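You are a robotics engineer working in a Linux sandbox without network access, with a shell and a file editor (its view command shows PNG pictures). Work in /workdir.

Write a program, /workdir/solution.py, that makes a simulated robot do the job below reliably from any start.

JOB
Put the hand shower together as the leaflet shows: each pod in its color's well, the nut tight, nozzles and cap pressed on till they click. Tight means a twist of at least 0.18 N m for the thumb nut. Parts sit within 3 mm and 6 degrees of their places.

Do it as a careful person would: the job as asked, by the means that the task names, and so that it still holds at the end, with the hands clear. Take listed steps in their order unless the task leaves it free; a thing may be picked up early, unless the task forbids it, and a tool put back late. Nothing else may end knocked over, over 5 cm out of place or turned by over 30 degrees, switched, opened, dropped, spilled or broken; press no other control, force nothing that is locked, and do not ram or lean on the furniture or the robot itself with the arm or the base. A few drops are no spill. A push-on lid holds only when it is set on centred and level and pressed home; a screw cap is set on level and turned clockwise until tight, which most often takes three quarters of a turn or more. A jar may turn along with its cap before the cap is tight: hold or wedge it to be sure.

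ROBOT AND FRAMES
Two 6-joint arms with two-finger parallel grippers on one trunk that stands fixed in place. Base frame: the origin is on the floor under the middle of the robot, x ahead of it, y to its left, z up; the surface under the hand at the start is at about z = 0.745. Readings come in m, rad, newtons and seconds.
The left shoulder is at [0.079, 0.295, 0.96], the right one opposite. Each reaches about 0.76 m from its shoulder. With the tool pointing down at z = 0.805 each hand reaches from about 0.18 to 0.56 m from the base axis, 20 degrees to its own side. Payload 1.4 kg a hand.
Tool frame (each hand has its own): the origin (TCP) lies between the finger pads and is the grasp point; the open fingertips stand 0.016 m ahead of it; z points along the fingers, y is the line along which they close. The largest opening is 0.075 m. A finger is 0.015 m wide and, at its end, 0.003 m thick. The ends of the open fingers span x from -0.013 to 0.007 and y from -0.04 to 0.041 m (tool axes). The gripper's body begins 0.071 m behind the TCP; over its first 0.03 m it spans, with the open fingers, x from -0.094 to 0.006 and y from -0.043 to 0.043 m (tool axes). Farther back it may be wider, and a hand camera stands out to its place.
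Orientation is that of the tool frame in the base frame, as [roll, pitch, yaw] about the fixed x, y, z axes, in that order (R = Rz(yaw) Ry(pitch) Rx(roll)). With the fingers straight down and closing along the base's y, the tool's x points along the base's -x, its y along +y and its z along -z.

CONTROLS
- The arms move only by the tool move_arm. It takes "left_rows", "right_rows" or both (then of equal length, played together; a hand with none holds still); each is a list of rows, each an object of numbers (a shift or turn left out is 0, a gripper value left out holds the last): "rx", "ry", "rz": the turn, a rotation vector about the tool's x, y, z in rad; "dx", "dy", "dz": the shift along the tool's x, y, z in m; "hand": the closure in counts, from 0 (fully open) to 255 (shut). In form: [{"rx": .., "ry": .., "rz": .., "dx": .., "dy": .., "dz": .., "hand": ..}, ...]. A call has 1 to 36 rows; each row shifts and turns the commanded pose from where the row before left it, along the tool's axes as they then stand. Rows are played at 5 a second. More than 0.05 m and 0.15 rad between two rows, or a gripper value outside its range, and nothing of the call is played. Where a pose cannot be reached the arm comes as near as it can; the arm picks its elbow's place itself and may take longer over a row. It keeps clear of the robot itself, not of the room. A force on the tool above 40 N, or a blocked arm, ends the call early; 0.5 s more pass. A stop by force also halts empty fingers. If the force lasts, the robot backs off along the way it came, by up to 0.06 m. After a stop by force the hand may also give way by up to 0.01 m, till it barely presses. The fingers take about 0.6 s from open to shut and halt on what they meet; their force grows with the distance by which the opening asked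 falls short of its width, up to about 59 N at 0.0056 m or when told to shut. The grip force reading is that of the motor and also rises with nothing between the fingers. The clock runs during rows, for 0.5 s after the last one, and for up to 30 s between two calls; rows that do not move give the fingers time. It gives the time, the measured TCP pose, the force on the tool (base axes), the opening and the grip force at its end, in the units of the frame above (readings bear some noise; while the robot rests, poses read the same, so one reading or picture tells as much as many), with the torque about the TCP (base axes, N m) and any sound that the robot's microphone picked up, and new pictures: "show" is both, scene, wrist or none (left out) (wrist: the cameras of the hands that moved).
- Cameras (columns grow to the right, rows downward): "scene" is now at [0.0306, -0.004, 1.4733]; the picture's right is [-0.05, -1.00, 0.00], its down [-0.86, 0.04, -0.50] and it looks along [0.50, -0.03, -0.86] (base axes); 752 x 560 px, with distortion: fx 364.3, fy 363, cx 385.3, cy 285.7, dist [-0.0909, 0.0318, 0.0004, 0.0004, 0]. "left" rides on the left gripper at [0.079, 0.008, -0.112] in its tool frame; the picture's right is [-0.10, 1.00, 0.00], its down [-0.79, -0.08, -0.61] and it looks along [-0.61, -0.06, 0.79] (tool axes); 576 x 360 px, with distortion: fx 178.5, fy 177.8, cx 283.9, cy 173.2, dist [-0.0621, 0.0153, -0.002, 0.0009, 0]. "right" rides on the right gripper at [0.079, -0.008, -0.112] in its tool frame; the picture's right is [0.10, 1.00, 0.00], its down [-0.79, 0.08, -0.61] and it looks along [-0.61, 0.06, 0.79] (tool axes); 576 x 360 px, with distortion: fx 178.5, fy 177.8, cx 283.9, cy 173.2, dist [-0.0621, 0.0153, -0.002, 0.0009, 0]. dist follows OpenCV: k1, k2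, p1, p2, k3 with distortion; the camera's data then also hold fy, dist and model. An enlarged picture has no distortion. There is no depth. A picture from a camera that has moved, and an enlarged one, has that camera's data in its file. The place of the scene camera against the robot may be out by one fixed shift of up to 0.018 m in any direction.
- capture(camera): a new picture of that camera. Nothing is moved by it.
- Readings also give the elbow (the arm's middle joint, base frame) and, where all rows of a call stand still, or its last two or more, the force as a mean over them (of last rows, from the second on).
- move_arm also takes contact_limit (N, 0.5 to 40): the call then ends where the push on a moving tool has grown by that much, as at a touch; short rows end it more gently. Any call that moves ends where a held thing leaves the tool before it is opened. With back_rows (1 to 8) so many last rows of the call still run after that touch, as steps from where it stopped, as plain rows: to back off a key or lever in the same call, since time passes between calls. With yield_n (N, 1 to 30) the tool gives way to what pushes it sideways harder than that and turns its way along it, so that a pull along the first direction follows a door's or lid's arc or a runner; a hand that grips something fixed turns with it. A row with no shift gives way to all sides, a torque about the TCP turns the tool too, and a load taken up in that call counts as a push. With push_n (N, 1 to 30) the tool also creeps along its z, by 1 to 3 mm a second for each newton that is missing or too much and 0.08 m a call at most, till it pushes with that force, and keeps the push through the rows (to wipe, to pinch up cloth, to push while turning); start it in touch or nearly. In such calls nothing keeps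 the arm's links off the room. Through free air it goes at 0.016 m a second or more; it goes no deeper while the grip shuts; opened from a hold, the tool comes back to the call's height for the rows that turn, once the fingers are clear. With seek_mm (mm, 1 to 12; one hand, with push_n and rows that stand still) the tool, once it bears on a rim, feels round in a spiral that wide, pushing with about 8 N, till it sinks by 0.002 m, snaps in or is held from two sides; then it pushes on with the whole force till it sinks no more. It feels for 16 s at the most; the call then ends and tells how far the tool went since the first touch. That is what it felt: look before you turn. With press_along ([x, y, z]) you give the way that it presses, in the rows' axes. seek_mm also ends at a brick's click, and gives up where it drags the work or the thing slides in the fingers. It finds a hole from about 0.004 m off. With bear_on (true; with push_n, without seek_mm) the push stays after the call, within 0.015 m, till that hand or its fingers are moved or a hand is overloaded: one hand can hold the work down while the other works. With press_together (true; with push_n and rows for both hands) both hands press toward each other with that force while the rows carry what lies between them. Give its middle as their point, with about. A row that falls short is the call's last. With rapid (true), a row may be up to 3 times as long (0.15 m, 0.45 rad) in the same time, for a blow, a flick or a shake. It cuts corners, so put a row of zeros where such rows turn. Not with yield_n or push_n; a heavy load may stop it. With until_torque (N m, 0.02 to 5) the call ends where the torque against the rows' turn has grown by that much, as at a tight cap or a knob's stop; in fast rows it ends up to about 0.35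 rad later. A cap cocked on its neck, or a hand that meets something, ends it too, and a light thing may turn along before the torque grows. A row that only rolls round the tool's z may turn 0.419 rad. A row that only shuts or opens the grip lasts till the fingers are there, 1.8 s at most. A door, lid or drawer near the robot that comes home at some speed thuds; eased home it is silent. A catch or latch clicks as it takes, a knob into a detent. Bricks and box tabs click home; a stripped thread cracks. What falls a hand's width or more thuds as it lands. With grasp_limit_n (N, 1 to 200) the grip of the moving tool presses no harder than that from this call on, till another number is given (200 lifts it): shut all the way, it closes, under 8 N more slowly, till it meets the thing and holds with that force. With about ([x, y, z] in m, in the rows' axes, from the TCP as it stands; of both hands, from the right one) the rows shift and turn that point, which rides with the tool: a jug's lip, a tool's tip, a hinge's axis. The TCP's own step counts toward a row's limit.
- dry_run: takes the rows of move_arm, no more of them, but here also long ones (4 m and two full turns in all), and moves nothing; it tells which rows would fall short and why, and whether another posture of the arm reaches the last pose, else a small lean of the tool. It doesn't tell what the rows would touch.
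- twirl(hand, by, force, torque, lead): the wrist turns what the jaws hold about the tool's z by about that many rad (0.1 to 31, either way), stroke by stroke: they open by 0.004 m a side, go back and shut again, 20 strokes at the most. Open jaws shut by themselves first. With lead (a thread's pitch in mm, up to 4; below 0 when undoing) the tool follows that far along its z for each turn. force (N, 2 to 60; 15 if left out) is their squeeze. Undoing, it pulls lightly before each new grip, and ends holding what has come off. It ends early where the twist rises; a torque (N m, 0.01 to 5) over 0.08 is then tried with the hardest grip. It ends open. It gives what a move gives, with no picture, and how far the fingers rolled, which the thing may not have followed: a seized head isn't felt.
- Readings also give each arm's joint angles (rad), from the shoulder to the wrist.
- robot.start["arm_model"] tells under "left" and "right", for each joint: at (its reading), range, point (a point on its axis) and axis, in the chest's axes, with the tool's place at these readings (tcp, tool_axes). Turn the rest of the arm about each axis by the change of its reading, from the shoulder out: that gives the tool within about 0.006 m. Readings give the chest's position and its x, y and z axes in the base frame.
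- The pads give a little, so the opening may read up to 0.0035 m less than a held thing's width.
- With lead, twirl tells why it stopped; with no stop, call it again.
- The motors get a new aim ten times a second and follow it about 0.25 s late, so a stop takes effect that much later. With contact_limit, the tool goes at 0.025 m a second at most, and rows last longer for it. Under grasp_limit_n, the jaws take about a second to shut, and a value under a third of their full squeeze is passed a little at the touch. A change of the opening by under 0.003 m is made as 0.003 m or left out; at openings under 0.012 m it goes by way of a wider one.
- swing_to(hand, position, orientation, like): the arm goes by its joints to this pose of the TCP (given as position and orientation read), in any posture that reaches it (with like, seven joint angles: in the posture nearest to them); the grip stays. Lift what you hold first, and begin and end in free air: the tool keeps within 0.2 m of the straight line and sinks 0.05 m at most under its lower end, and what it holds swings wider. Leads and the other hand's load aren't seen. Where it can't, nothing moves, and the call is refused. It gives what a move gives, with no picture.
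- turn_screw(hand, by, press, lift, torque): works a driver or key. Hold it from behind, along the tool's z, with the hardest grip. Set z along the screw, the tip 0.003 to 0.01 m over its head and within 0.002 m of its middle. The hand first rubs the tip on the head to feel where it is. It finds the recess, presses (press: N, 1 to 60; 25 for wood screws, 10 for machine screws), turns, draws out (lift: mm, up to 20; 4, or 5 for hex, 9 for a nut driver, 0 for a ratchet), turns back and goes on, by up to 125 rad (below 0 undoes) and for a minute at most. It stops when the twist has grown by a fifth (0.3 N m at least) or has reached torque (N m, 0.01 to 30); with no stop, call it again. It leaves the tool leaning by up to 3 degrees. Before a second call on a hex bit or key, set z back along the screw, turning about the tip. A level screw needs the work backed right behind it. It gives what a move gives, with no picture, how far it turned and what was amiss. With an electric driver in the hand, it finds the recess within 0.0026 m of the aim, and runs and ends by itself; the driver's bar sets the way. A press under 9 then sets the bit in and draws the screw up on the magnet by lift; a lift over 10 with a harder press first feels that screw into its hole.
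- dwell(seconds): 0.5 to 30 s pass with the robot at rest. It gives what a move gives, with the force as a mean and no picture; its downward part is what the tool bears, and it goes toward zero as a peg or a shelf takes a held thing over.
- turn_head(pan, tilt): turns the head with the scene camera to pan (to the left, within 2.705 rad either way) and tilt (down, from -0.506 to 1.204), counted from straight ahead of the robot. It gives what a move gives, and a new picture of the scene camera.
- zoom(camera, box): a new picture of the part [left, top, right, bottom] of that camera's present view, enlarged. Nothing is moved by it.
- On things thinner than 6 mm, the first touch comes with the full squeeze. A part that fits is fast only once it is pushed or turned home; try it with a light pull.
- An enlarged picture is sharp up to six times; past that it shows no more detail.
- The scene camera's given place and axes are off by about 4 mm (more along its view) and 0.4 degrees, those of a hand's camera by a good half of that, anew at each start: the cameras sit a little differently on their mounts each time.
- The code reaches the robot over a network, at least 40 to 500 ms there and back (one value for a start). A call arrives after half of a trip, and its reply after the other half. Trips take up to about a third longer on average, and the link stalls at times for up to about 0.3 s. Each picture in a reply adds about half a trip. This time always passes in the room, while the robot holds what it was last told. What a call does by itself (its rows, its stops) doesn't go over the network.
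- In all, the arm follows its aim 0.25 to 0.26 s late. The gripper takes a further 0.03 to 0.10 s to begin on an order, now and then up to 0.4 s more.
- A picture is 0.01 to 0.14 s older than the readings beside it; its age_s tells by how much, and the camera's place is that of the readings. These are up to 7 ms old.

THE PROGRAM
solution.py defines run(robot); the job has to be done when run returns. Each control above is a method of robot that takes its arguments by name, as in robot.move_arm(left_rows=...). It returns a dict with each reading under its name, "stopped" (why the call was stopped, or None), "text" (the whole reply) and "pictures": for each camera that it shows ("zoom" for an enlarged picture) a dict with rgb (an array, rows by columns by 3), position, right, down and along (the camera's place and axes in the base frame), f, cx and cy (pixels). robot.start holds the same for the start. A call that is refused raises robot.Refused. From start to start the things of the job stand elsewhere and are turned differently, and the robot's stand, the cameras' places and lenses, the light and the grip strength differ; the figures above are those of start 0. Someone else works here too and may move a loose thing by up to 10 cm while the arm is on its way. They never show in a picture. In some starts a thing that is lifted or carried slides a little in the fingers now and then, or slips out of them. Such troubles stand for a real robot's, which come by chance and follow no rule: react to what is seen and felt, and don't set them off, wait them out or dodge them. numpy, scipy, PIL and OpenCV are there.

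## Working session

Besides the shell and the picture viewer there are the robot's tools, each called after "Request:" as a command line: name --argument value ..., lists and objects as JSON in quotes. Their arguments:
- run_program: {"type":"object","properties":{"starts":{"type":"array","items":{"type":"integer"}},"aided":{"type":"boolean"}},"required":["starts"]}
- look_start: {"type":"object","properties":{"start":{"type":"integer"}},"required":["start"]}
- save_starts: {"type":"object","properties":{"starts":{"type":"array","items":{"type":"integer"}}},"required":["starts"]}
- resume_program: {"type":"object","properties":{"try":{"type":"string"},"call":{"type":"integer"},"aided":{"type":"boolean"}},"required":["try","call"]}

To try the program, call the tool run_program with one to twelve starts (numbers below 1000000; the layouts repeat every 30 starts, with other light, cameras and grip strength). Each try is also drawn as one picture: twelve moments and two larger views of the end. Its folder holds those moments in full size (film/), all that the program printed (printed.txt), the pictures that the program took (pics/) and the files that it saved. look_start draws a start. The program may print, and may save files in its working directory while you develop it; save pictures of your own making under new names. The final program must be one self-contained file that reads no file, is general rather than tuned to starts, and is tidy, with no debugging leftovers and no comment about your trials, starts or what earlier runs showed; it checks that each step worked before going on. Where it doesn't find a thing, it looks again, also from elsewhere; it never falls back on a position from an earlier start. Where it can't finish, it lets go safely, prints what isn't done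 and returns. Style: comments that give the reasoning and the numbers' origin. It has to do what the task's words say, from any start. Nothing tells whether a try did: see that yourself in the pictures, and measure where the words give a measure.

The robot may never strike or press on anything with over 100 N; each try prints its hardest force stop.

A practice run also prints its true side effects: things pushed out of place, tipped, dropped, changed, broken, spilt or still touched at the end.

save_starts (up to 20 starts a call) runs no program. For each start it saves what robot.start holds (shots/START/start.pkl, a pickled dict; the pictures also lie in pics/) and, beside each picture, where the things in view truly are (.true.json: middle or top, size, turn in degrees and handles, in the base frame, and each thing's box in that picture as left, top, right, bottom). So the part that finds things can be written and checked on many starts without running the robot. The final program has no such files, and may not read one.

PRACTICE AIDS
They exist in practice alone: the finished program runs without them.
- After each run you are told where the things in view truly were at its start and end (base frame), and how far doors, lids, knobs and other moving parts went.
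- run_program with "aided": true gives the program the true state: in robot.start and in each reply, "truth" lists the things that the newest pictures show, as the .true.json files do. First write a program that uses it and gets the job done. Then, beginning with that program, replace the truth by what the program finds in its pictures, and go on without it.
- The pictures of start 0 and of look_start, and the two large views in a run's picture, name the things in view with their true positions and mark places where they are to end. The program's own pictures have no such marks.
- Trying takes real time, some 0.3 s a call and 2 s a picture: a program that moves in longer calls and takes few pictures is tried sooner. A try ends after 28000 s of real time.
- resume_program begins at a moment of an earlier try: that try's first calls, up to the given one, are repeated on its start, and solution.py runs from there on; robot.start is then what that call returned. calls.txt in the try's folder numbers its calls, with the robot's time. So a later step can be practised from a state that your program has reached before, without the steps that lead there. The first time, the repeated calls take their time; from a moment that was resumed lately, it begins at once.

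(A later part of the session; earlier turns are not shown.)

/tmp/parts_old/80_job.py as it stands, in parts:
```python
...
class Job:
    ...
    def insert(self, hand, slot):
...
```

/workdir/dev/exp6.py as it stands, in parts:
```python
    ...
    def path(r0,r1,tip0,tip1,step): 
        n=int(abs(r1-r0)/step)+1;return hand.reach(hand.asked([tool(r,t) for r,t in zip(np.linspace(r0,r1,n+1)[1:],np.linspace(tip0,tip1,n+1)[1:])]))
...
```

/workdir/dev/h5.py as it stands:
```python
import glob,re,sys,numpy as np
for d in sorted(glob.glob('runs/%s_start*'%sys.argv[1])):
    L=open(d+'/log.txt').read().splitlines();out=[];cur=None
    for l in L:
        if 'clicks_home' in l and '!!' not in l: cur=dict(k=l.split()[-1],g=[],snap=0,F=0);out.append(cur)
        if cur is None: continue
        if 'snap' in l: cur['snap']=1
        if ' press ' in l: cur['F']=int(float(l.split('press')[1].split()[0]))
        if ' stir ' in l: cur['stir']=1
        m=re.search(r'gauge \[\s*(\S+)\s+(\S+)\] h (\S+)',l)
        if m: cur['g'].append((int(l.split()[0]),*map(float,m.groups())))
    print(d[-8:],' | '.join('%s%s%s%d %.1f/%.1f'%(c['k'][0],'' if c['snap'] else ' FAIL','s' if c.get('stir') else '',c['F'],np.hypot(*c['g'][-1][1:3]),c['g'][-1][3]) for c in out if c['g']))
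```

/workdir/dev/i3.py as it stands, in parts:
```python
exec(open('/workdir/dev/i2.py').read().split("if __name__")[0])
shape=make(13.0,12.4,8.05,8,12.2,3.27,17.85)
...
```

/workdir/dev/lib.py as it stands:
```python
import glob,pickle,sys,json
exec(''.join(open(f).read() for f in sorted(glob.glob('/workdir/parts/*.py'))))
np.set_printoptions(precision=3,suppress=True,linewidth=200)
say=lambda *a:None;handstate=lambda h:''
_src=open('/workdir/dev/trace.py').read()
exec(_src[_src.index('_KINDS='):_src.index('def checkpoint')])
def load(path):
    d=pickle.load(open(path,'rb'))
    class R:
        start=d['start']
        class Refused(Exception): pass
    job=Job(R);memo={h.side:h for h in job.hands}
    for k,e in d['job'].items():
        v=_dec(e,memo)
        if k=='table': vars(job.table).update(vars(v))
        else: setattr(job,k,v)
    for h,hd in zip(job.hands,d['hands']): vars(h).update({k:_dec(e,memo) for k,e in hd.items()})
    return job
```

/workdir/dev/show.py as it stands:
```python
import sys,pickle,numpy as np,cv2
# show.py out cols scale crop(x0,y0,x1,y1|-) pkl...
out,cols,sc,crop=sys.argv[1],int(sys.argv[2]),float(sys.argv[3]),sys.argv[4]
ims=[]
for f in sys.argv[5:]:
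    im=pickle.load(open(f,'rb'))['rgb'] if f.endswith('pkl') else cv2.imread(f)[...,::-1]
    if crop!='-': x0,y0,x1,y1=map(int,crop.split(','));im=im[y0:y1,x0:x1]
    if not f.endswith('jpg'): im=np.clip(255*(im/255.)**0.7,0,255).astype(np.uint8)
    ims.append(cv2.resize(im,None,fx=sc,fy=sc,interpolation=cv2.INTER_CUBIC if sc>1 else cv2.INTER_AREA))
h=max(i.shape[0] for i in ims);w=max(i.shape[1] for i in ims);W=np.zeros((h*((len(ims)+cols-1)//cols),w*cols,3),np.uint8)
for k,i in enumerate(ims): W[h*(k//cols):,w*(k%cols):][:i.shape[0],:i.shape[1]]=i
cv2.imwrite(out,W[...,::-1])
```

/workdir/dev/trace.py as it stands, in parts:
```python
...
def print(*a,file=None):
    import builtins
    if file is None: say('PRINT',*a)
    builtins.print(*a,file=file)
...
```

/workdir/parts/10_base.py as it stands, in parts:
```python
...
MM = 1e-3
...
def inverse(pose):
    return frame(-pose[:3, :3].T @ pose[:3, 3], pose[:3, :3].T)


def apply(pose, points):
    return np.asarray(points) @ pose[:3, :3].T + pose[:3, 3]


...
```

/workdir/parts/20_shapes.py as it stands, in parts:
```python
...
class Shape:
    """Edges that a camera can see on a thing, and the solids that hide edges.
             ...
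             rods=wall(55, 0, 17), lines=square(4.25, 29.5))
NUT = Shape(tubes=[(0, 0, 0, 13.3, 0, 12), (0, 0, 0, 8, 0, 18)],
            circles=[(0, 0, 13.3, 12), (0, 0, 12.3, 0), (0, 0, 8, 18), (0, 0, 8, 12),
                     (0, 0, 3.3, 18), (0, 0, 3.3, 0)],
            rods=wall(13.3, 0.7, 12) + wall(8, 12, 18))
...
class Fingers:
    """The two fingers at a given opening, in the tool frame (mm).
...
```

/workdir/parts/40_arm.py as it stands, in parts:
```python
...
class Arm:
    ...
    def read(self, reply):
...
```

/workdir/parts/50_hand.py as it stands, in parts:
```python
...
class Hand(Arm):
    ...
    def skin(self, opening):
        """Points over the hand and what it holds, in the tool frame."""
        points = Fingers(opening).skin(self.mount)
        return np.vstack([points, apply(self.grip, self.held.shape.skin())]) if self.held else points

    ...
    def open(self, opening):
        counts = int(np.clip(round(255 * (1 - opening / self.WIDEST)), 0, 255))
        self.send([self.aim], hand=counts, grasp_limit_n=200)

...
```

```bash
cd /workdir && cat > /tmp/e.py <<'E'
import sys;sys.path.insert(0,'/workdir/dev');from ed import *
import os
B,S,V,O,A,H,T,P,J,X=sorted(os.listdir('parts'))
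sub(S,"""circles=[(0, 0, 13.3, 12), (0, 0, 12.3, 0), (0, 0, 8, 18), (0, 0, 8, 12),
                     (0, 0, 3.3, 18), (0, 0, 3.3, 0)],""","""circles=[(0, 0, 13, 12.4), (0, 0, 12.3, 0), (0, 0, 8.05, 18), (0, 0, 8, 12.2),
                     (0, 0, 3.27, 17.85), (0, 0, 3.3, 0)],""")
sub(S,"NUT = Shape(tubes=[(0, 0, 0, 13.3, 0, 12)","NUT = Shape(tubes=[(0, 0, 0, 13, 0, 12)")
E
python3 /tmp/e.py; ./py dev/h5.py 027; grep -n -A26 "clicks_home" runs/027_start136/log.txt | sed -n '1,140p' | grep -E "clicks|gauge|press|dip|TEXT|stir" | cut -c1-190 | head -70
```

```text
start128 n14 0.3/48.4 | n14 1.0/48.9 | n14 0.4/48.0 | n19 0.5/48.1 | c14 0.3/76.7
start130 
start134 n14 0.2/47.9 | n14 0.6/48.7 | n14 0.3/48.0 | n14 0.2/48.6 | c8 0.8/76.9
start135 n FAILs19 3.5/52.2 | n14 1.0/48.9 | n14 0.2/48.1 | n14 0.4/47.8 | n14 0.9/47.7 | c8 0.3/76.8
start136 n14 0.1/48.8 | n FAIL23 0.2/51.1 | n FAIL23 0.1/51.8 | n FAIL23 0.1/51.8 | n FAIL23 2.3/51.1 | n FAIL23 0.2/50.6 | n FAILs23 0.1/52.0 | n FAIL23 2.2/52.7 | n FAIL23 0.1/51.4 | n FAIL23 0.1/52.5 | n14 0.6/47.7 | n FAIL23 0.2/51.3 | n FAIL23 0.3/50.7 | n FAIL23 0.2/51.1 | n14 0.6/47.3 | n14 1.6/46.7 | c8 0.6/77.2
start138 n14 0.5/48.1 | n14 0.2/48.2 | n14 0.4/47.8 | n FAIL23 0.7/50.8 | n FAIL23 0.7/50.7 | n FAIL23 0.7/50.7 | n14 0.7/47.8 | c14 0.3/77.6
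start139 n19 0.5/47.6 | n FAIL23 0.3/49.5 | n FAIL23 2.9/39.2 | n FAIL23 2.2/55.7 | n19 0.4/48.1 | n14 0.6/49.0 | n14 0.6/47.7 | c14 0.1/77.7
start141 n19 1.3/47.3 | n FAIL23 0.1/47.8 | n FAIL23 0.1/48.8 | ns19 0.4/48.9 | n14 0.3/48.0 | n19 0.8/49.3 | c14 0.3/78.1
start144 
start145 n FAILs23 3.9/54.1 | n19 0.9/48.8 | n FAIL23 0.2/50.6 | n FAIL23 0.1/50.7 | n FAIL23 0.1/50.9 | ns14 0.3/47.9 | n19 0.4/47.9 | n19 0.8/47.1 | c8 1.6/74.9
start146 n FAILs23 3.1/53.1 | ns19 0.4/48.2 | ns14 0.5/47.9 | n14 0.9/48.2 | ns14 1.4/47.6 | c8 1.2/75.8
start147 
462:396   782   clicks_home left nozzle
466-398   786    gauge [-3.3 -2.6] h 58.0 tcp[372.8  55.2  81.3] foot[370.2  55.2  58.0] lean 0.3 F[-0.3  0.8 -0.4] Mz 0.03 w 19.8
470-400   791    gauge [-1.2 -1.0] h 56.9 tcp[372.1  53.9  79.9] foot[369.1  53.9  56.9] lean 0.8 F[ 1.4 -1.2  0.3] Mz 0.02 w 20.5
474-402   796    gauge [-1.8 -0.0] h 55.2 tcp[372.8  53.2  78.0] foot[369.7  53.2  55.2] lean 1.0 F[ 1.1 -0.6 -0.3] Mz 0.00 w 20.5
478-404   800    gauge [ 0.3 -0.1] h 54.5 tcp[371.1  53.4  77.2] foot[367.9  53.2  54.5] lean 1.4 F[ 2.3 -1.9  1.9] Mz 0.01 w 20.5
479-405   803    dip 0.005475 [ 3.1  0.1 22.8] tcp[370.9  53.3  76.9] foot[367.6  53.1  54.1] lean 1.5 F[-1.0  1.0  3.1] Mz -0.02 w 20.5
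482-406   803    gauge [-0.2 -0.0] h 54.2 tcp[371.1  53.4  76.9] foot[367.8  53.3  54.2] lean 1.5 F[-1.0  1.0  3.1] Mz -0.02 w 20.5
483-407   806    press 8 tcp[371.1  53.8  73.9] foot[367.9  53.6  51.2] lean 1.4 F[ 1.1 -1.1 11.3] Mz 0.03 w 20.5
486-408   806    gauge [-0.1 -0.0] h 51.8 tcp[371.1  54.0  74.4] foot[367.8  53.7  51.8] lean 1.6 F[ 1.1 -1.1 11.3] Mz 0.03 w 20.5
487-409   809     TEXT move_arm ['heard: snap'] ['stopped', 'text', 'heard', 'pictures']
488-409   809    press 14 tcp[370.8  53.8  71.2] foot[367.5  53.5  48.6] lean 1.7 F[ 0.7 -0.8 17.8] Mz 0.00 w 20.5
512:429   847   clicks_home right nozzle
516-431   851    gauge [-0.5 -0.9] h 60.0 tcp[328.3  19.4  84.3] foot[328.9  19.4  60.0] lean 0.3 F[-2.0 -0.9 -0.3] Mz 0.03 w 20.5
520-433   856    gauge [-1.7 -1.1] h 60.3 tcp[329.8  19.8  84.2] foot[330.3  19.8  60.3] lean 0.5 F[0.4 1.1 0.1] Mz 0.01 w 20.5
521-434   859    dip 0.01126 [-0.3  0.0 23.9] tcp[327.5  19.5  77.0] foot[327.6  19.3  53.1] lean 0.8 F[-2.1 -1.9  2.9] Mz 0.03 w 20.5
524-435   859    gauge [-0.2 -0.2] h 54.0 tcp[328.1  19.0  77.9] foot[328.3  18.7  54.0] lean 0.8 F[-2.1 -1.9  2.9] Mz 0.03 w 20.5
525-436   862    press 8 tcp[328.0  19.7  75.9] foot[328.2  19.4  52.0] lean 0.9 F[0.0 0.2 8.3] Mz -0.03 w 20.5
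528-437   862    gauge [-0.2 -0.3] h 52.9 tcp[328.3  19.2  76.7] foot[328.5  18.9  52.9] lean 0.8 F[0.0 0.2 8.3] Mz -0.03 w 20.5
529-438   865    press 14 tcp[327.3  19.7  74.0] foot[327.5  19.3  50.2] lean 1.0 F[-1.1 -0.9 15.8] Mz 0.00 w 20.5
532-439   865    gauge [-0.2 -0.1] h 51.2 tcp[327.6  19.1  75.0] foot[327.9  18.8  51.2] lean 0.9 F[-1.1 -0.9 15.8] Mz 0.00 w 20.5
533-440   869    press 19 tcp[327.4  19.7  73.7] foot[327.6  19.3  49.8] lean 0.9 F[-1.0 -0.2 22.3] Mz -0.01 w 20.5
536-441   869    gauge [-0.2 -0.1] h 51.1 tcp[327.5  19.2  75.0] foot[327.7  18.8  51.1] lean 0.9 F[-1.0 -0.2 22.3] Mz -0.01 w 20.5
537-442   872    press 23 tcp[326.1  19.2  73.9] foot[326.3  18.9  50.0] lean 1.0 F[-1.1  0.2 26.2] Mz -0.08 w 20.5
543:445   876   clicks_home right nozzle
547-447   880    gauge [-2.3 -2.7] h 60.8 tcp[330.2  21.8  84.5] foot[330.5  21.8  60.8] lean 0.2 F[ 1.0 -0.3  0.5] Mz 0.00 w 20.5
551-449   885    gauge [-1.8 -1.1] h 61.0 tcp[330.0  20.4  84.7] foot[330.2  20.1  61.0] lean 0.6 F[-0.9 -0.5  0.2] Mz 0.02 w 20.5
552-450   888    dip 0.01199 [-0.2  0.0 23.7] tcp[328.0  19.8  77.3] foot[327.9  19.3  53.6] lean 1.5 F[-2.5 -2.7  2.9] Mz 0.02 w 20.5
555-451   888    gauge [-0.1 -0.3] h 54.3 tcp[328.2  19.5  77.9] foot[328.1  18.9  54.3] lean 1.5 F[-2.5 -2.7  2.9] Mz 0.02 w 20.5
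556-452   891    press 8 tcp[328.6  19.9  75.2] foot[328.5  19.3  51.6] lean 1.6 F[-1.0 -0.6  9.1] Mz 0.05 w 20.5
559-453   891    gauge [-0.2 -0.2] h 52.8 tcp[328.7  19.5  76.5] foot[328.6  18.8  52.8] lean 1.7 F[-1.0 -0.6  9.1] Mz 0.05 w 20.5
560-454   894    press 14 tcp[328.1  19.8  74.3] foot[328.0  19.2  50.6] lean 1.8 F[-0.0  0.6 16.8] Mz -0.01 w 20.5
563-455   894    gauge [-0.1 -0.0] h 51.9 tcp[328.4  19.2  75.6] foot[328.3  18.5  51.9] lean 1.8 F[-0.0  0.6 16.8] Mz -0.01 w 20.5
564-456   897    press 19 tcp[328.0  20.1  74.6] foot[327.8  19.4  50.9] lean 1.8 F[-0.8  0.4 21.7] Mz -0.01 w 20.5
567-457   897    gauge [-0.1 -0.1] h 51.9 tcp[328.0  19.3  75.5] foot[327.8  18.6  51.9] lean 1.8 F[-0.8  0.4 21.7] Mz -0.01 w 20.5
568-458   900    press 23 tcp[326.4  19.2  74.0] foot[326.1  18.4  50.4] lean 2.1 F[-0.8  0.8 26.1] Mz 0.00 w 20.5
574:461   904   clicks_home right nozzle
578-463   908    gauge [-2.3 -1.8] h 60.2 tcp[330.8  21.3  83.8] foot[330.9  21.2  60.2] lean 0.3 F[ 0.3  0.1 -0.8] Mz 0.00 w 20.5
579-464   911    dip 0.01124 [-0.2  0.0 23.6] tcp[328.5  20.4  76.9] foot[328.3  20.0  53.3] lean 1.3 F[0.1 0.1 3.2] Mz 0.01 w 20.5
582-465   911    gauge [-0.2  0.3] h 54.1 tcp[328.9  19.7  77.8] foot[328.7  19.3  54.1] lean 1.3 F[0.1 0.1 3.2] Mz 0.01 w 20.5
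583-466   914    press 8 tcp[329.0  19.8  75.5] foot[328.8  19.3  51.8] lean 1.5 F[-0.3  0.7  9.2] Mz 0.00 w 20.5
586-467   914    gauge [-0.2 -0.1] h 52.7 tcp[329.0  19.4  76.4] foot[328.9  18.9  52.7] lean 1.5 F[-0.3  0.7  9.2] Mz 0.00 w 20.5
587-468   917    press 14 tcp[328.4  20.0  74.5] foot[328.2  19.5  50.8] lean 1.5 F[-0.5 -0.1 16.5] Mz 0.03 w 20.5
590-469   917    gauge [-0.1 -0.0] h 52.0 tcp[328.6  19.4  75.6] foot[328.4  18.9  52.0] lean 1.5 F[-0.5 -0.1 16.5] Mz 0.03 w 20.5
591-470   920    press 19 tcp[328.2  19.9  75.2] foot[328.0  19.3  51.5] lean 1.7 F[-0.0  1.0 22.5] Mz -0.01 w 20.5
594-471   920    gauge [-0.1  0.0] h 51.9 tcp[328.3  19.4  75.5] foot[328.1  18.8  51.9] lean 1.6 F[-0.0  1.0 22.5] Mz -0.01 w 20.5
595-472   924    press 23 tcp[327.7  19.7  74.6] foot[327.4  19.1  51.0] lean 1.8 F[-1.5 -0.5 26.5] Mz -0.04 w 20.5
598-473   924    gauge [-0.1  0.1] h 51.8 tcp[328.1  19.1  75.5] foot[327.9  18.6  51.8] lean 1.6 F[-1.5 -0.5 26.5] Mz -0.04 w 20.5
629:504   981   clicks_home right nozzle
633-506   985    gauge [-2.2 -1.0] h 61.9 tcp[328.5  16.6  86.3] foot[329.2  17.0  61.9] lean 0.5 F[ 0.0 -1.6 -0.6] Mz -0.04 w 20.4
637-508   990    gauge [-1.0 -1.1] h 62.8 tcp[328.0  17.0  86.6] foot[328.3  17.2  62.8] lean 0.4 F[1.3 1.1 0.1] Mz -0.01 w 20.5
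641-510   994    gauge [-2.2 -2.0] h 62.8 tcp[329.0  17.7  86.4] foot[329.3  18.0  62.8] lean 0.7 F[0.9 1.6 0.7] Mz 0.02 w 20.5
642-511   998    dip 0.0138 [-0.1 -0.0 23.6] tcp[326.7  16.8  77.2] foot[326.6  16.7  53.5] lean 0.7 F[-2.1 -2.2  2.4] Mz -0.01 w 20.5
645-512   998    gauge [-0.1 -0.1] h 54.6 tcp[326.9  16.2  78.1] foot[326.7  16.2  54.6] lean 0.5 F[-2.1 -2.2  2.4] Mz -0.01 w 20.5
646-513  1001    press 8 tcp[327.3  16.3  75.8] foot[327.1  16.2  52.4] lean 0.7 F[-0.2  0.2  8.2] Mz 0.02 w 20.5
649-514  1001    gauge [-0.2 -0.1] h 52.9 tcp[327.2  16.1  76.6] foot[327.1  15.9  52.9] lean 0.7 F[-0.2  0.2  8.2] Mz 0.02 w 20.5
650-515  1004    press 14 tcp[326.9  16.4  73.8] foot[326.8  16.3  50.1] lean 0.8 F[-0.5 -0.8 14.9] Mz -0.01 w 20.5
653-516  1004    gauge [-0.2 -0.0] h 51.1 tcp[326.9  15.9  74.8] foot[326.8  15.8  51.1] lean 0.7 F[-0.5 -0.8 14.9] Mz -0.01 w 20.5
654-517  1008    press 19 tcp[326.3  16.4  73.7] foot[326.2  16.3  50.0] lean 0.7 F[ 0.0  0.5 21.7] Mz -0.03 w 20.5
```

```bash
cd /workdir && ./py dev/show.py v/a.png 3 1.1 - runs/027_start136/fit/{410,435,441}.pkl runs/027_start138/fit/{498,504}.pkl runs/027_start145/fit/561.pkl runs/027_start136/fit/{427,428}.pkl 2>&1 | tail -3; ls runs/027_start136/fit | sed -n '1,400p' | tr '\n' ' ' | grep -o "4[0-4][0-9].pkl" | tr '\n' ' '; sed -n '489,513p' runs/027_start136/log.txt | cut -c1-200
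```

```text
    im=pickle.load(open(f,'rb'))['rgb'] if f.endswith('pkl') else cv2.imread(f)[...,::-1]
                   ~~~~^^^^^^^^
FileNotFoundError: [Errno 2] No such file or directory: 'runs/027_start136/fit/427.pkl'
400.pkl 402.pkl 404.pkl 406.pkl 408.pkl 410.pkl 414.pkl 419.pkl 421.pkl 423.pkl 426.pkl 428.pkl 429.pkl 431.pkl 433.pkl 435.pkl 437.pkl 439.pkl 441.pkl 443.pkl 445.pkl 447.pkl 449.pkl 410   809     feel q0.58 dx [ 0.0  0.1 -0.1 -0.0 -0.1  0.0] grip [ 3.1  0.2 22.6]
410   809     measure body q0.51 dx [-0.1 -0.1 -0.1  0.0  0.0  0.2  0.0 -0.1  0.0] at [364.4  18.7] -95.9 err [ 7.0  5.8 -1.9 -3.6  0.0  1.0]
410   809    gauge [-0.1  0.0] h 48.8 tcp[371.1  53.8  71.4] foot[367.8  53.5  48.8] lean 1.7 F[ 0.7 -0.8 17.8] Mz 0.00 w 20.5
413   814   move to [370.5  53.7 100.6] tcp[370.1  54.3 100.1] F[ 0.9 -0.7  0.6] Mz 0.02 w 29.5
414   814   measure body q0.64 dx [-0.1 -0.4 -0.3 -0.0  0.0 -1.5 -0.2  0.7  0.0] at [364.4  18.3] -96.2 err [ 7.0  5.8 -3.4 -3.7  0.7  1.1]
414   814   inspect nozzle q0.63 [ 0.1  0.4  0.8 -0.0] model h 48.0
414   814  CHECKPOINT assemble nozzle
414   814  assemble
414   814   take right nozzle@[310.0 -87.5] (0.1899,0,1)
414   814    approach right nozzle@[310.0 -87.5] [311.0 -87.3  24.5]
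417   829     travel right to [311.0 -87.3  57.5] tcp[310.1 -86.1  55.9] F[ 1.0 -0.2 -1.2] Mz 0.03 w 35.2
419   830     recognise False 0 -0
419   830     measure nozzle q0.64 dx [ 1.3  4.4  0.0 -1.4 -5.0  2.2  0.5  0.4  0.0] at [311.3 -83.1] -0.0 err [ 9.0  0.5 -1.9  3.0  0.2 -1.0]
420   838    move to [312.2 -82.9  24.5] tcp[311.3 -84.3  22.8] F[-1.4 -1.2  0.0] Mz -0.03 w 35.2
421   838    measure nozzle q0.64 dx [-0.2  0.3 -0.0  0.4 -0.8 -0.4 -0.1 -0.0 -0.0] at [311.1 -82.7] -0.0 err [ 9.4 -0.3 -2.3  3.0  0.2 -1.0]
422   840    move to [312.7 -81.6  25.6] tcp[311.1 -83.6  23.9] F[-0.7 -1.3 -1.5] Mz 0.02 w 35.2
423   840    measure nozzle q0.61 dx [-0.0 -0.1 -0.0  0.0  0.1 -0.1 -0.0  0.0  0.0] at [311.0 -82.9] -0.0 err [ 9.5 -0.3 -2.5  2.9  0.2 -1.0]
424   842    shut tcp[311.3 -83.2  23.9] F[-0.2 -0.3 -0.1] Mz 0.00 w 19.8
425   844    move to [311.3 -83.2  68.9] tcp[312.5 -83.2  70.9] foot[312.3 -83.2  47.0] lean 0.1 F[-0.5  0.3 -0.1] Mz 0.03 w 19.8
426   844    feel q0.52 dx [-0.6  0.3  0.2 -0.0  0.1 -0.0] grip [-0.5  0.3 24.2]
427   847   travel right to [329.1  21.5 121.9] tcp[327.8  20.4 120.3] foot[328.1  20.6  96.1] lean 0.3 F[ 0.3 -0.5 -1.3] Mz 0.00 w 19.8
428   847   feel q0.48 dx [-0.6 -0.3  1.1  0.0 -0.1  0.0] grip [-1.1  0.1 25.3]
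429   847   measure body q0.67 dx [-1.0 -2.5  1.1  0.7  1.9 -1.4 -0.0 -0.1 -0.1] at [363.3  15.8] -95.1 err [10.2  1.6 -3.8  2.9  0.1 -1.1]
429   847   clicks_home right nozzle
430   851    move to [328.6  19.7  85.3] tcp[328.3  20.0  84.0] foot[329.4  20.2  58.8] lean 0.1 F[-2.0 -0.9 -0.3] Mz 0.03 w 20.5
```

View /workdir/v/a.png

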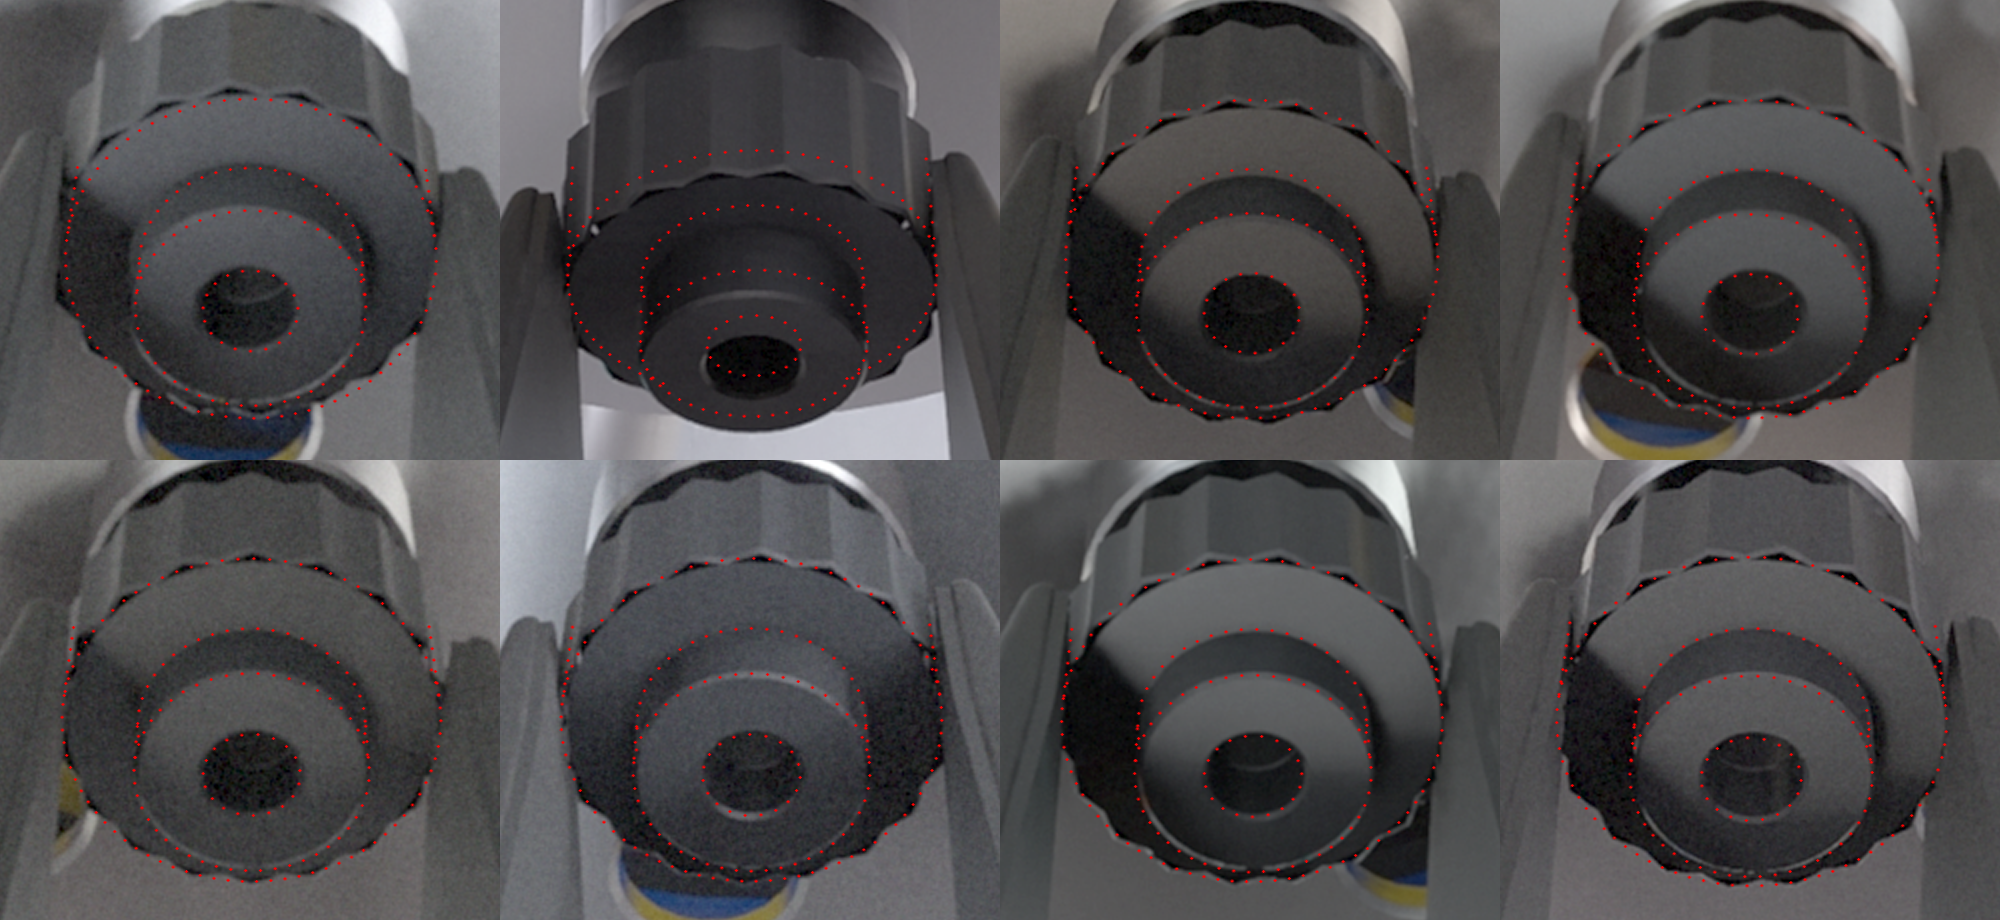

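```bash
cd /workdir && ./py dev/show.py v/b.png 3 1.1 - runs/027_start136/fit/{410,435,441}.pkl runs/027_start138/fit/{498,504}.pkl runs/027_start145/fit/561.pkl 2>&1 | tail -3
```

```text
(no output)
```

View /workdir/v/b.png

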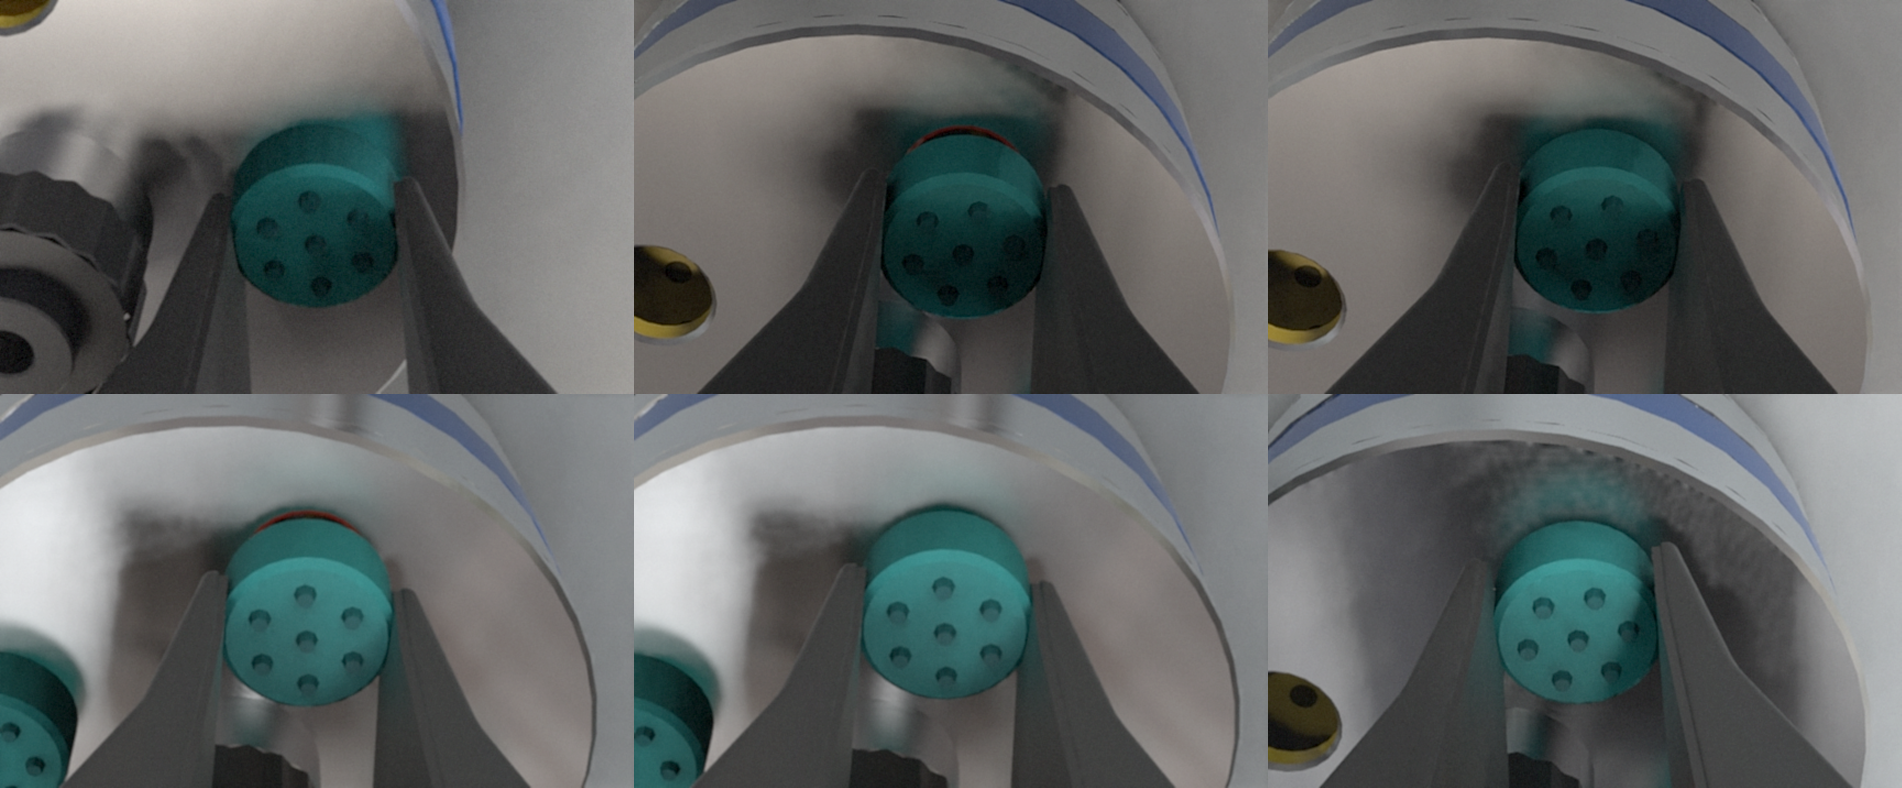

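```bash
cd /workdir && cat > dev/i4.py <<'E'
exec(open('/workdir/dev/lib.py').read())
import re
# for every nozzle/cap press: model clearance of the fingers to the assembly at the last gauge, sparse and dense
for run in sorted(glob.glob('runs/027_start*')):
    L=open(run+'/log.txt').read().splitlines();cur=None;out=[]
    for l in L:
        if 'clicks_home' in l and '!!' not in l: cur=dict(k=l.split()[-1],g=[],snap=0);out.append(cur)
        if cur is None: continue
        if 'snap' in l: cur['snap']=1
        if ' gauge ' in l: cur['g'].append(int(l.split()[0]))
    for c in out:
        if c['k']!='nozzle' or not c['g']: continue
        try: d=pickle.load(open('%s/fit/%03d.pkl'%(run,c['g'][-1]),'rb'))
        except: continue
        if len(d['rec'][-1]['cov'])!=9: continue
        h=d['rec'][0]['hand'];T=inverse(d['rec'][-1]['T'])@inverse(h['mount'])  # tool in body
        F=Fingers(h['width']);z=np.arange(15.5,-60,-.5);near,far,thick=(np.interp(-z,-F.SECTIONS[:,0],F.SECTIONS[:,i]) for i in (1,2,3))
        dense=np.vstack([np.c_[far,s*(F.half+o*thick),z] for s in (1,-1) for o in (0,.5,1)])*MM
        def gap(P):
            P=apply(T,P)*1e3;r=np.hypot(P[:,0],P[:,1]);return [np.maximum(r-R,P[:,2]-Z).min() for R,Z in ((13.6,78.1),(8,83.7))]
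        c0=apply(inverse(T),[0,0,.08])*1e3
        print(run[-3:],c['g'][-1],'ok  ' if c['snap'] else 'FAIL','nut in tool',c0.round(1),'sparse',np.round(gap(F.skin(h['mount'])),1),'dense',np.round(gap(dense),1))
E
./py dev/i4.py
```

```text
128 431 ok   nut in tool [-32.    5.3  -7.8] sparse [3.2 1.2] dense [0.3 0.3]
128 467 ok   nut in tool [26.7 25.4 -4. ] sparse [ 7.4 12.5] dense [ 9.8 15.4]
128 497 ok   nut in tool [ 31.3 -19.1  -6.4] sparse [ 9.8 15.1] dense [12.9 18.5]
128 548 ok   nut in tool [ -1.3 -34.2  -9.5] sparse [3.8 7.7] dense [ 7.6 13.2]
134 403 ok   nut in tool [-3.3 35.2 -8.1] sparse [5.1 8.9] dense [ 7.8 13.4]
134 428 ok   nut in tool [ -0.6 -35.   -9.2] sparse [5.  9.1] dense [ 8.1 13.7]
134 451 ok   nut in tool [-33.   -0.1  -9.6] sparse [2.4 4.7] dense [0.9 2.7]
134 477 ok   nut in tool [29.8 19.4 -6. ] sparse [ 8.4 13.4] dense [11.7 17.3]
135 501 ok   nut in tool [ 29.5 -19.1  -5.4] sparse [ 8.1 13.4] dense [11.1 16.7]
135 529 ok   nut in tool [-33.5  -8.4  -6.1] sparse [3.7 1.7] dense [0.9 1.1]
135 552 ok   nut in tool [-33.1  -3.4  -7.3] sparse [4.5 3.2] dense [1.  1.6]
135 578 ok   nut in tool [36.1  8.4 -8.1] sparse [14.3 19.7] dense [16.8 22.4]
136 410 ok   nut in tool [  2.9 -35.9  -7.4] sparse [ 6.4 10.6] dense [ 8.6 14.2]
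136 443 FAIL nut in tool [-33.4 -10.7  -5.1] sparse [3.6 1.3] dense [1.4 1.3]
136 459 FAIL nut in tool [-33.  -10.9  -5. ] sparse [3.2 1.5] dense [1.2 1.3]
136 473 FAIL nut in tool [-33.  -10.8  -5. ] sparse [3.2 1.5] dense [1.2 1.3]
136 520 FAIL nut in tool [-33.5  -9.4  -5.5] sparse [3.7 1.4] dense [1.2 1.4]
136 536 FAIL nut in tool [-33.4  -8.4  -6.3] sparse [3.7 1.3] dense [1.  0.9]
136 561 FAIL nut in tool [-33.  -10.2  -5.2] sparse [3.2 1.3] dense [1.2 1.3]
136 608 FAIL nut in tool [-32.4  -9.6  -4.5] sparse [2.7 2. ] dense [1.2 1.3]
136 626 FAIL nut in tool [-32.8  -8.3  -5.7] sparse [3.1 0.8] dense [1.  0.8]
136 642 FAIL nut in tool [-32.5  -9.8  -4.5] sparse [2.7 1.9] dense [1.2 1.4]
136 683 ok   nut in tool [-33.2  -1.8  -5.9] sparse [5.4 4.4] dense [2.2 3. ]
136 716 FAIL nut in tool [-32.4  10.   -6. ] sparse [2.7 0.5] dense [0.6 0.5]
136 730 FAIL nut in tool [-32.7  10.   -6.1] sparse [2.9 0.6] dense [0.4 0.6]
136 746 FAIL nut in tool [-32.6  10.3  -5.9] sparse [2.8 0.5] dense [0.6 0.5]
136 788 ok   nut in tool [-33.5   1.9 -10.6] sparse [1.5 3.8] dense [0.2 1.3]
136 813 ok   nut in tool [24.8 26.2 -8.3] sparse [ 5.6 10. ] dense [10.2 15.8]
138 412 ok   nut in tool [ 32.7 -12.2  -7.7] sparse [11.1 15.6] dense [14.5 20.1]
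138 443 ok   nut in tool [-33.6  -8.   -7.5] sparse [4.  1.8] dense [0.5 0.4]
138 472 ok   nut in tool [-32.3   1.   -7.9] sparse [4.  4.4] dense [1.  2.3]
138 506 FAIL nut in tool [-31.   -6.6  -6.3] sparse [1.7 0.1] dense [-0.2  0.1]
138 522 FAIL nut in tool [-31.1  -6.9  -6.2] sparse [1.7 0.2] dense [-0.1  0.2]
138 538 FAIL nut in tool [-31.2  -6.9  -6.2] sparse [1.8 0.1] dense [-0.2  0.1]
138 579 ok   nut in tool [ -5.3  34.2 -10. ] sparse [4.2 7.5] dense [ 7.  12.6]
139 485 ok   nut in tool [-33.3   0.2  -7.6] sparse [4.1 5.7] dense [1.8 3.3]
139 525 FAIL nut in tool [-32.6  -6.6  -7.1] sparse [3.3 1.2] dense [0.4 0.5]
139 549 FAIL nut in tool [-30.2  -5.3 -17.3] sparse [-5.1 -2.8] dense [-5.1 -3. ]
139 573 FAIL nut in tool [-35.2  -6.3  -0.9] sparse [5.8 5.6] dense [4.8 4.6]
139 624 ok   nut in tool [25.3 25.3 -6.4] sparse [ 5.7 10.2] dense [10.1 15.7]
139 660 ok   nut in tool [-33.4   6.3  -7.9] sparse [4.1 2.2] dense [0.3 0.5]
139 707 ok   nut in tool [ 24.3 -26.2  -7.7] sparse [5.3 9.6] dense [ 9.9 15.5]
141 470 ok   nut in tool [ 24.  -25.8  -9.5] sparse [4.8 9.2] dense [ 9.3 14.9]
141 511 FAIL nut in tool [-1.8 34.7 -9.3] sparse [4.5 8.5] dense [ 7.7 13.3]
141 527 FAIL nut in tool [-0.8 33.3 -9.9] sparse [3.2 7.1] dense [ 7.2 12.8]
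141 552 ok   nut in tool [-2.5 33.7 -9.6] sparse [3.5 7.2] dense [ 6.9 12.5]
141 581 ok   nut in tool [ 2.  34.4 -9.4] sparse [4.7 8.9] dense [ 8.3 13.9]
141 610 ok   nut in tool [31.6 15.9 -4.7] sparse [10.  15.3] dense [13.1 18.7]
145 513 FAIL nut in tool [ 27.1 -19.9   1.9] sparse [ 6.6 12. ] dense [ 8.8 14.4]
145 535 ok   nut in tool [ 28.8 -20.3  -5.1] sparse [ 7.4 12.3] dense [11.4 17. ]
145 563 FAIL nut in tool [-33.2 -13.8  -6.8] sparse [3.7 1.4] dense [0.8 0.5]
145 577 FAIL nut in tool [-33.  -13.8  -6.9] sparse [3.5 1.2] dense [0.8 0.4]
145 591 FAIL nut in tool [-33.1 -13.8  -6.8] sparse [3.6 1.2] dense [0.9 0.5]
145 641 ok   nut in tool [  3.5 -34.4  -9.4] sparse [4.7 8.4] dense [ 8.3 13.9]
145 672 ok   nut in tool [-33.9  -8.3  -6.8] sparse [4.2 2. ] dense [0.8 1. ]
145 706 ok   nut in tool [-33.9   2.2  -9.5] sparse [2.5 4.7] dense [0.7 1.7]
146 407 FAIL nut in tool [-37.1   2.9  -2.3] sparse [8.6 6.8] dense [5.7 5.9]
146 430 ok   nut in tool [-35.5   1.1  -6. ] sparse [5.8 6.6] dense [3.4 4.2]
146 460 ok   nut in tool [-34.9  -3.1  -7.7] sparse [4. 5.] dense [1.7 2.3]
146 509 ok   nut in tool [-33.    2.1  -8.2] sparse [3.9 4. ] dense [1.1 1.8]
146 538 ok   nut in tool [ 28.  -20.2  -8.4] sparse [ 6.6 11.5] dense [10.8 16.4]
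```

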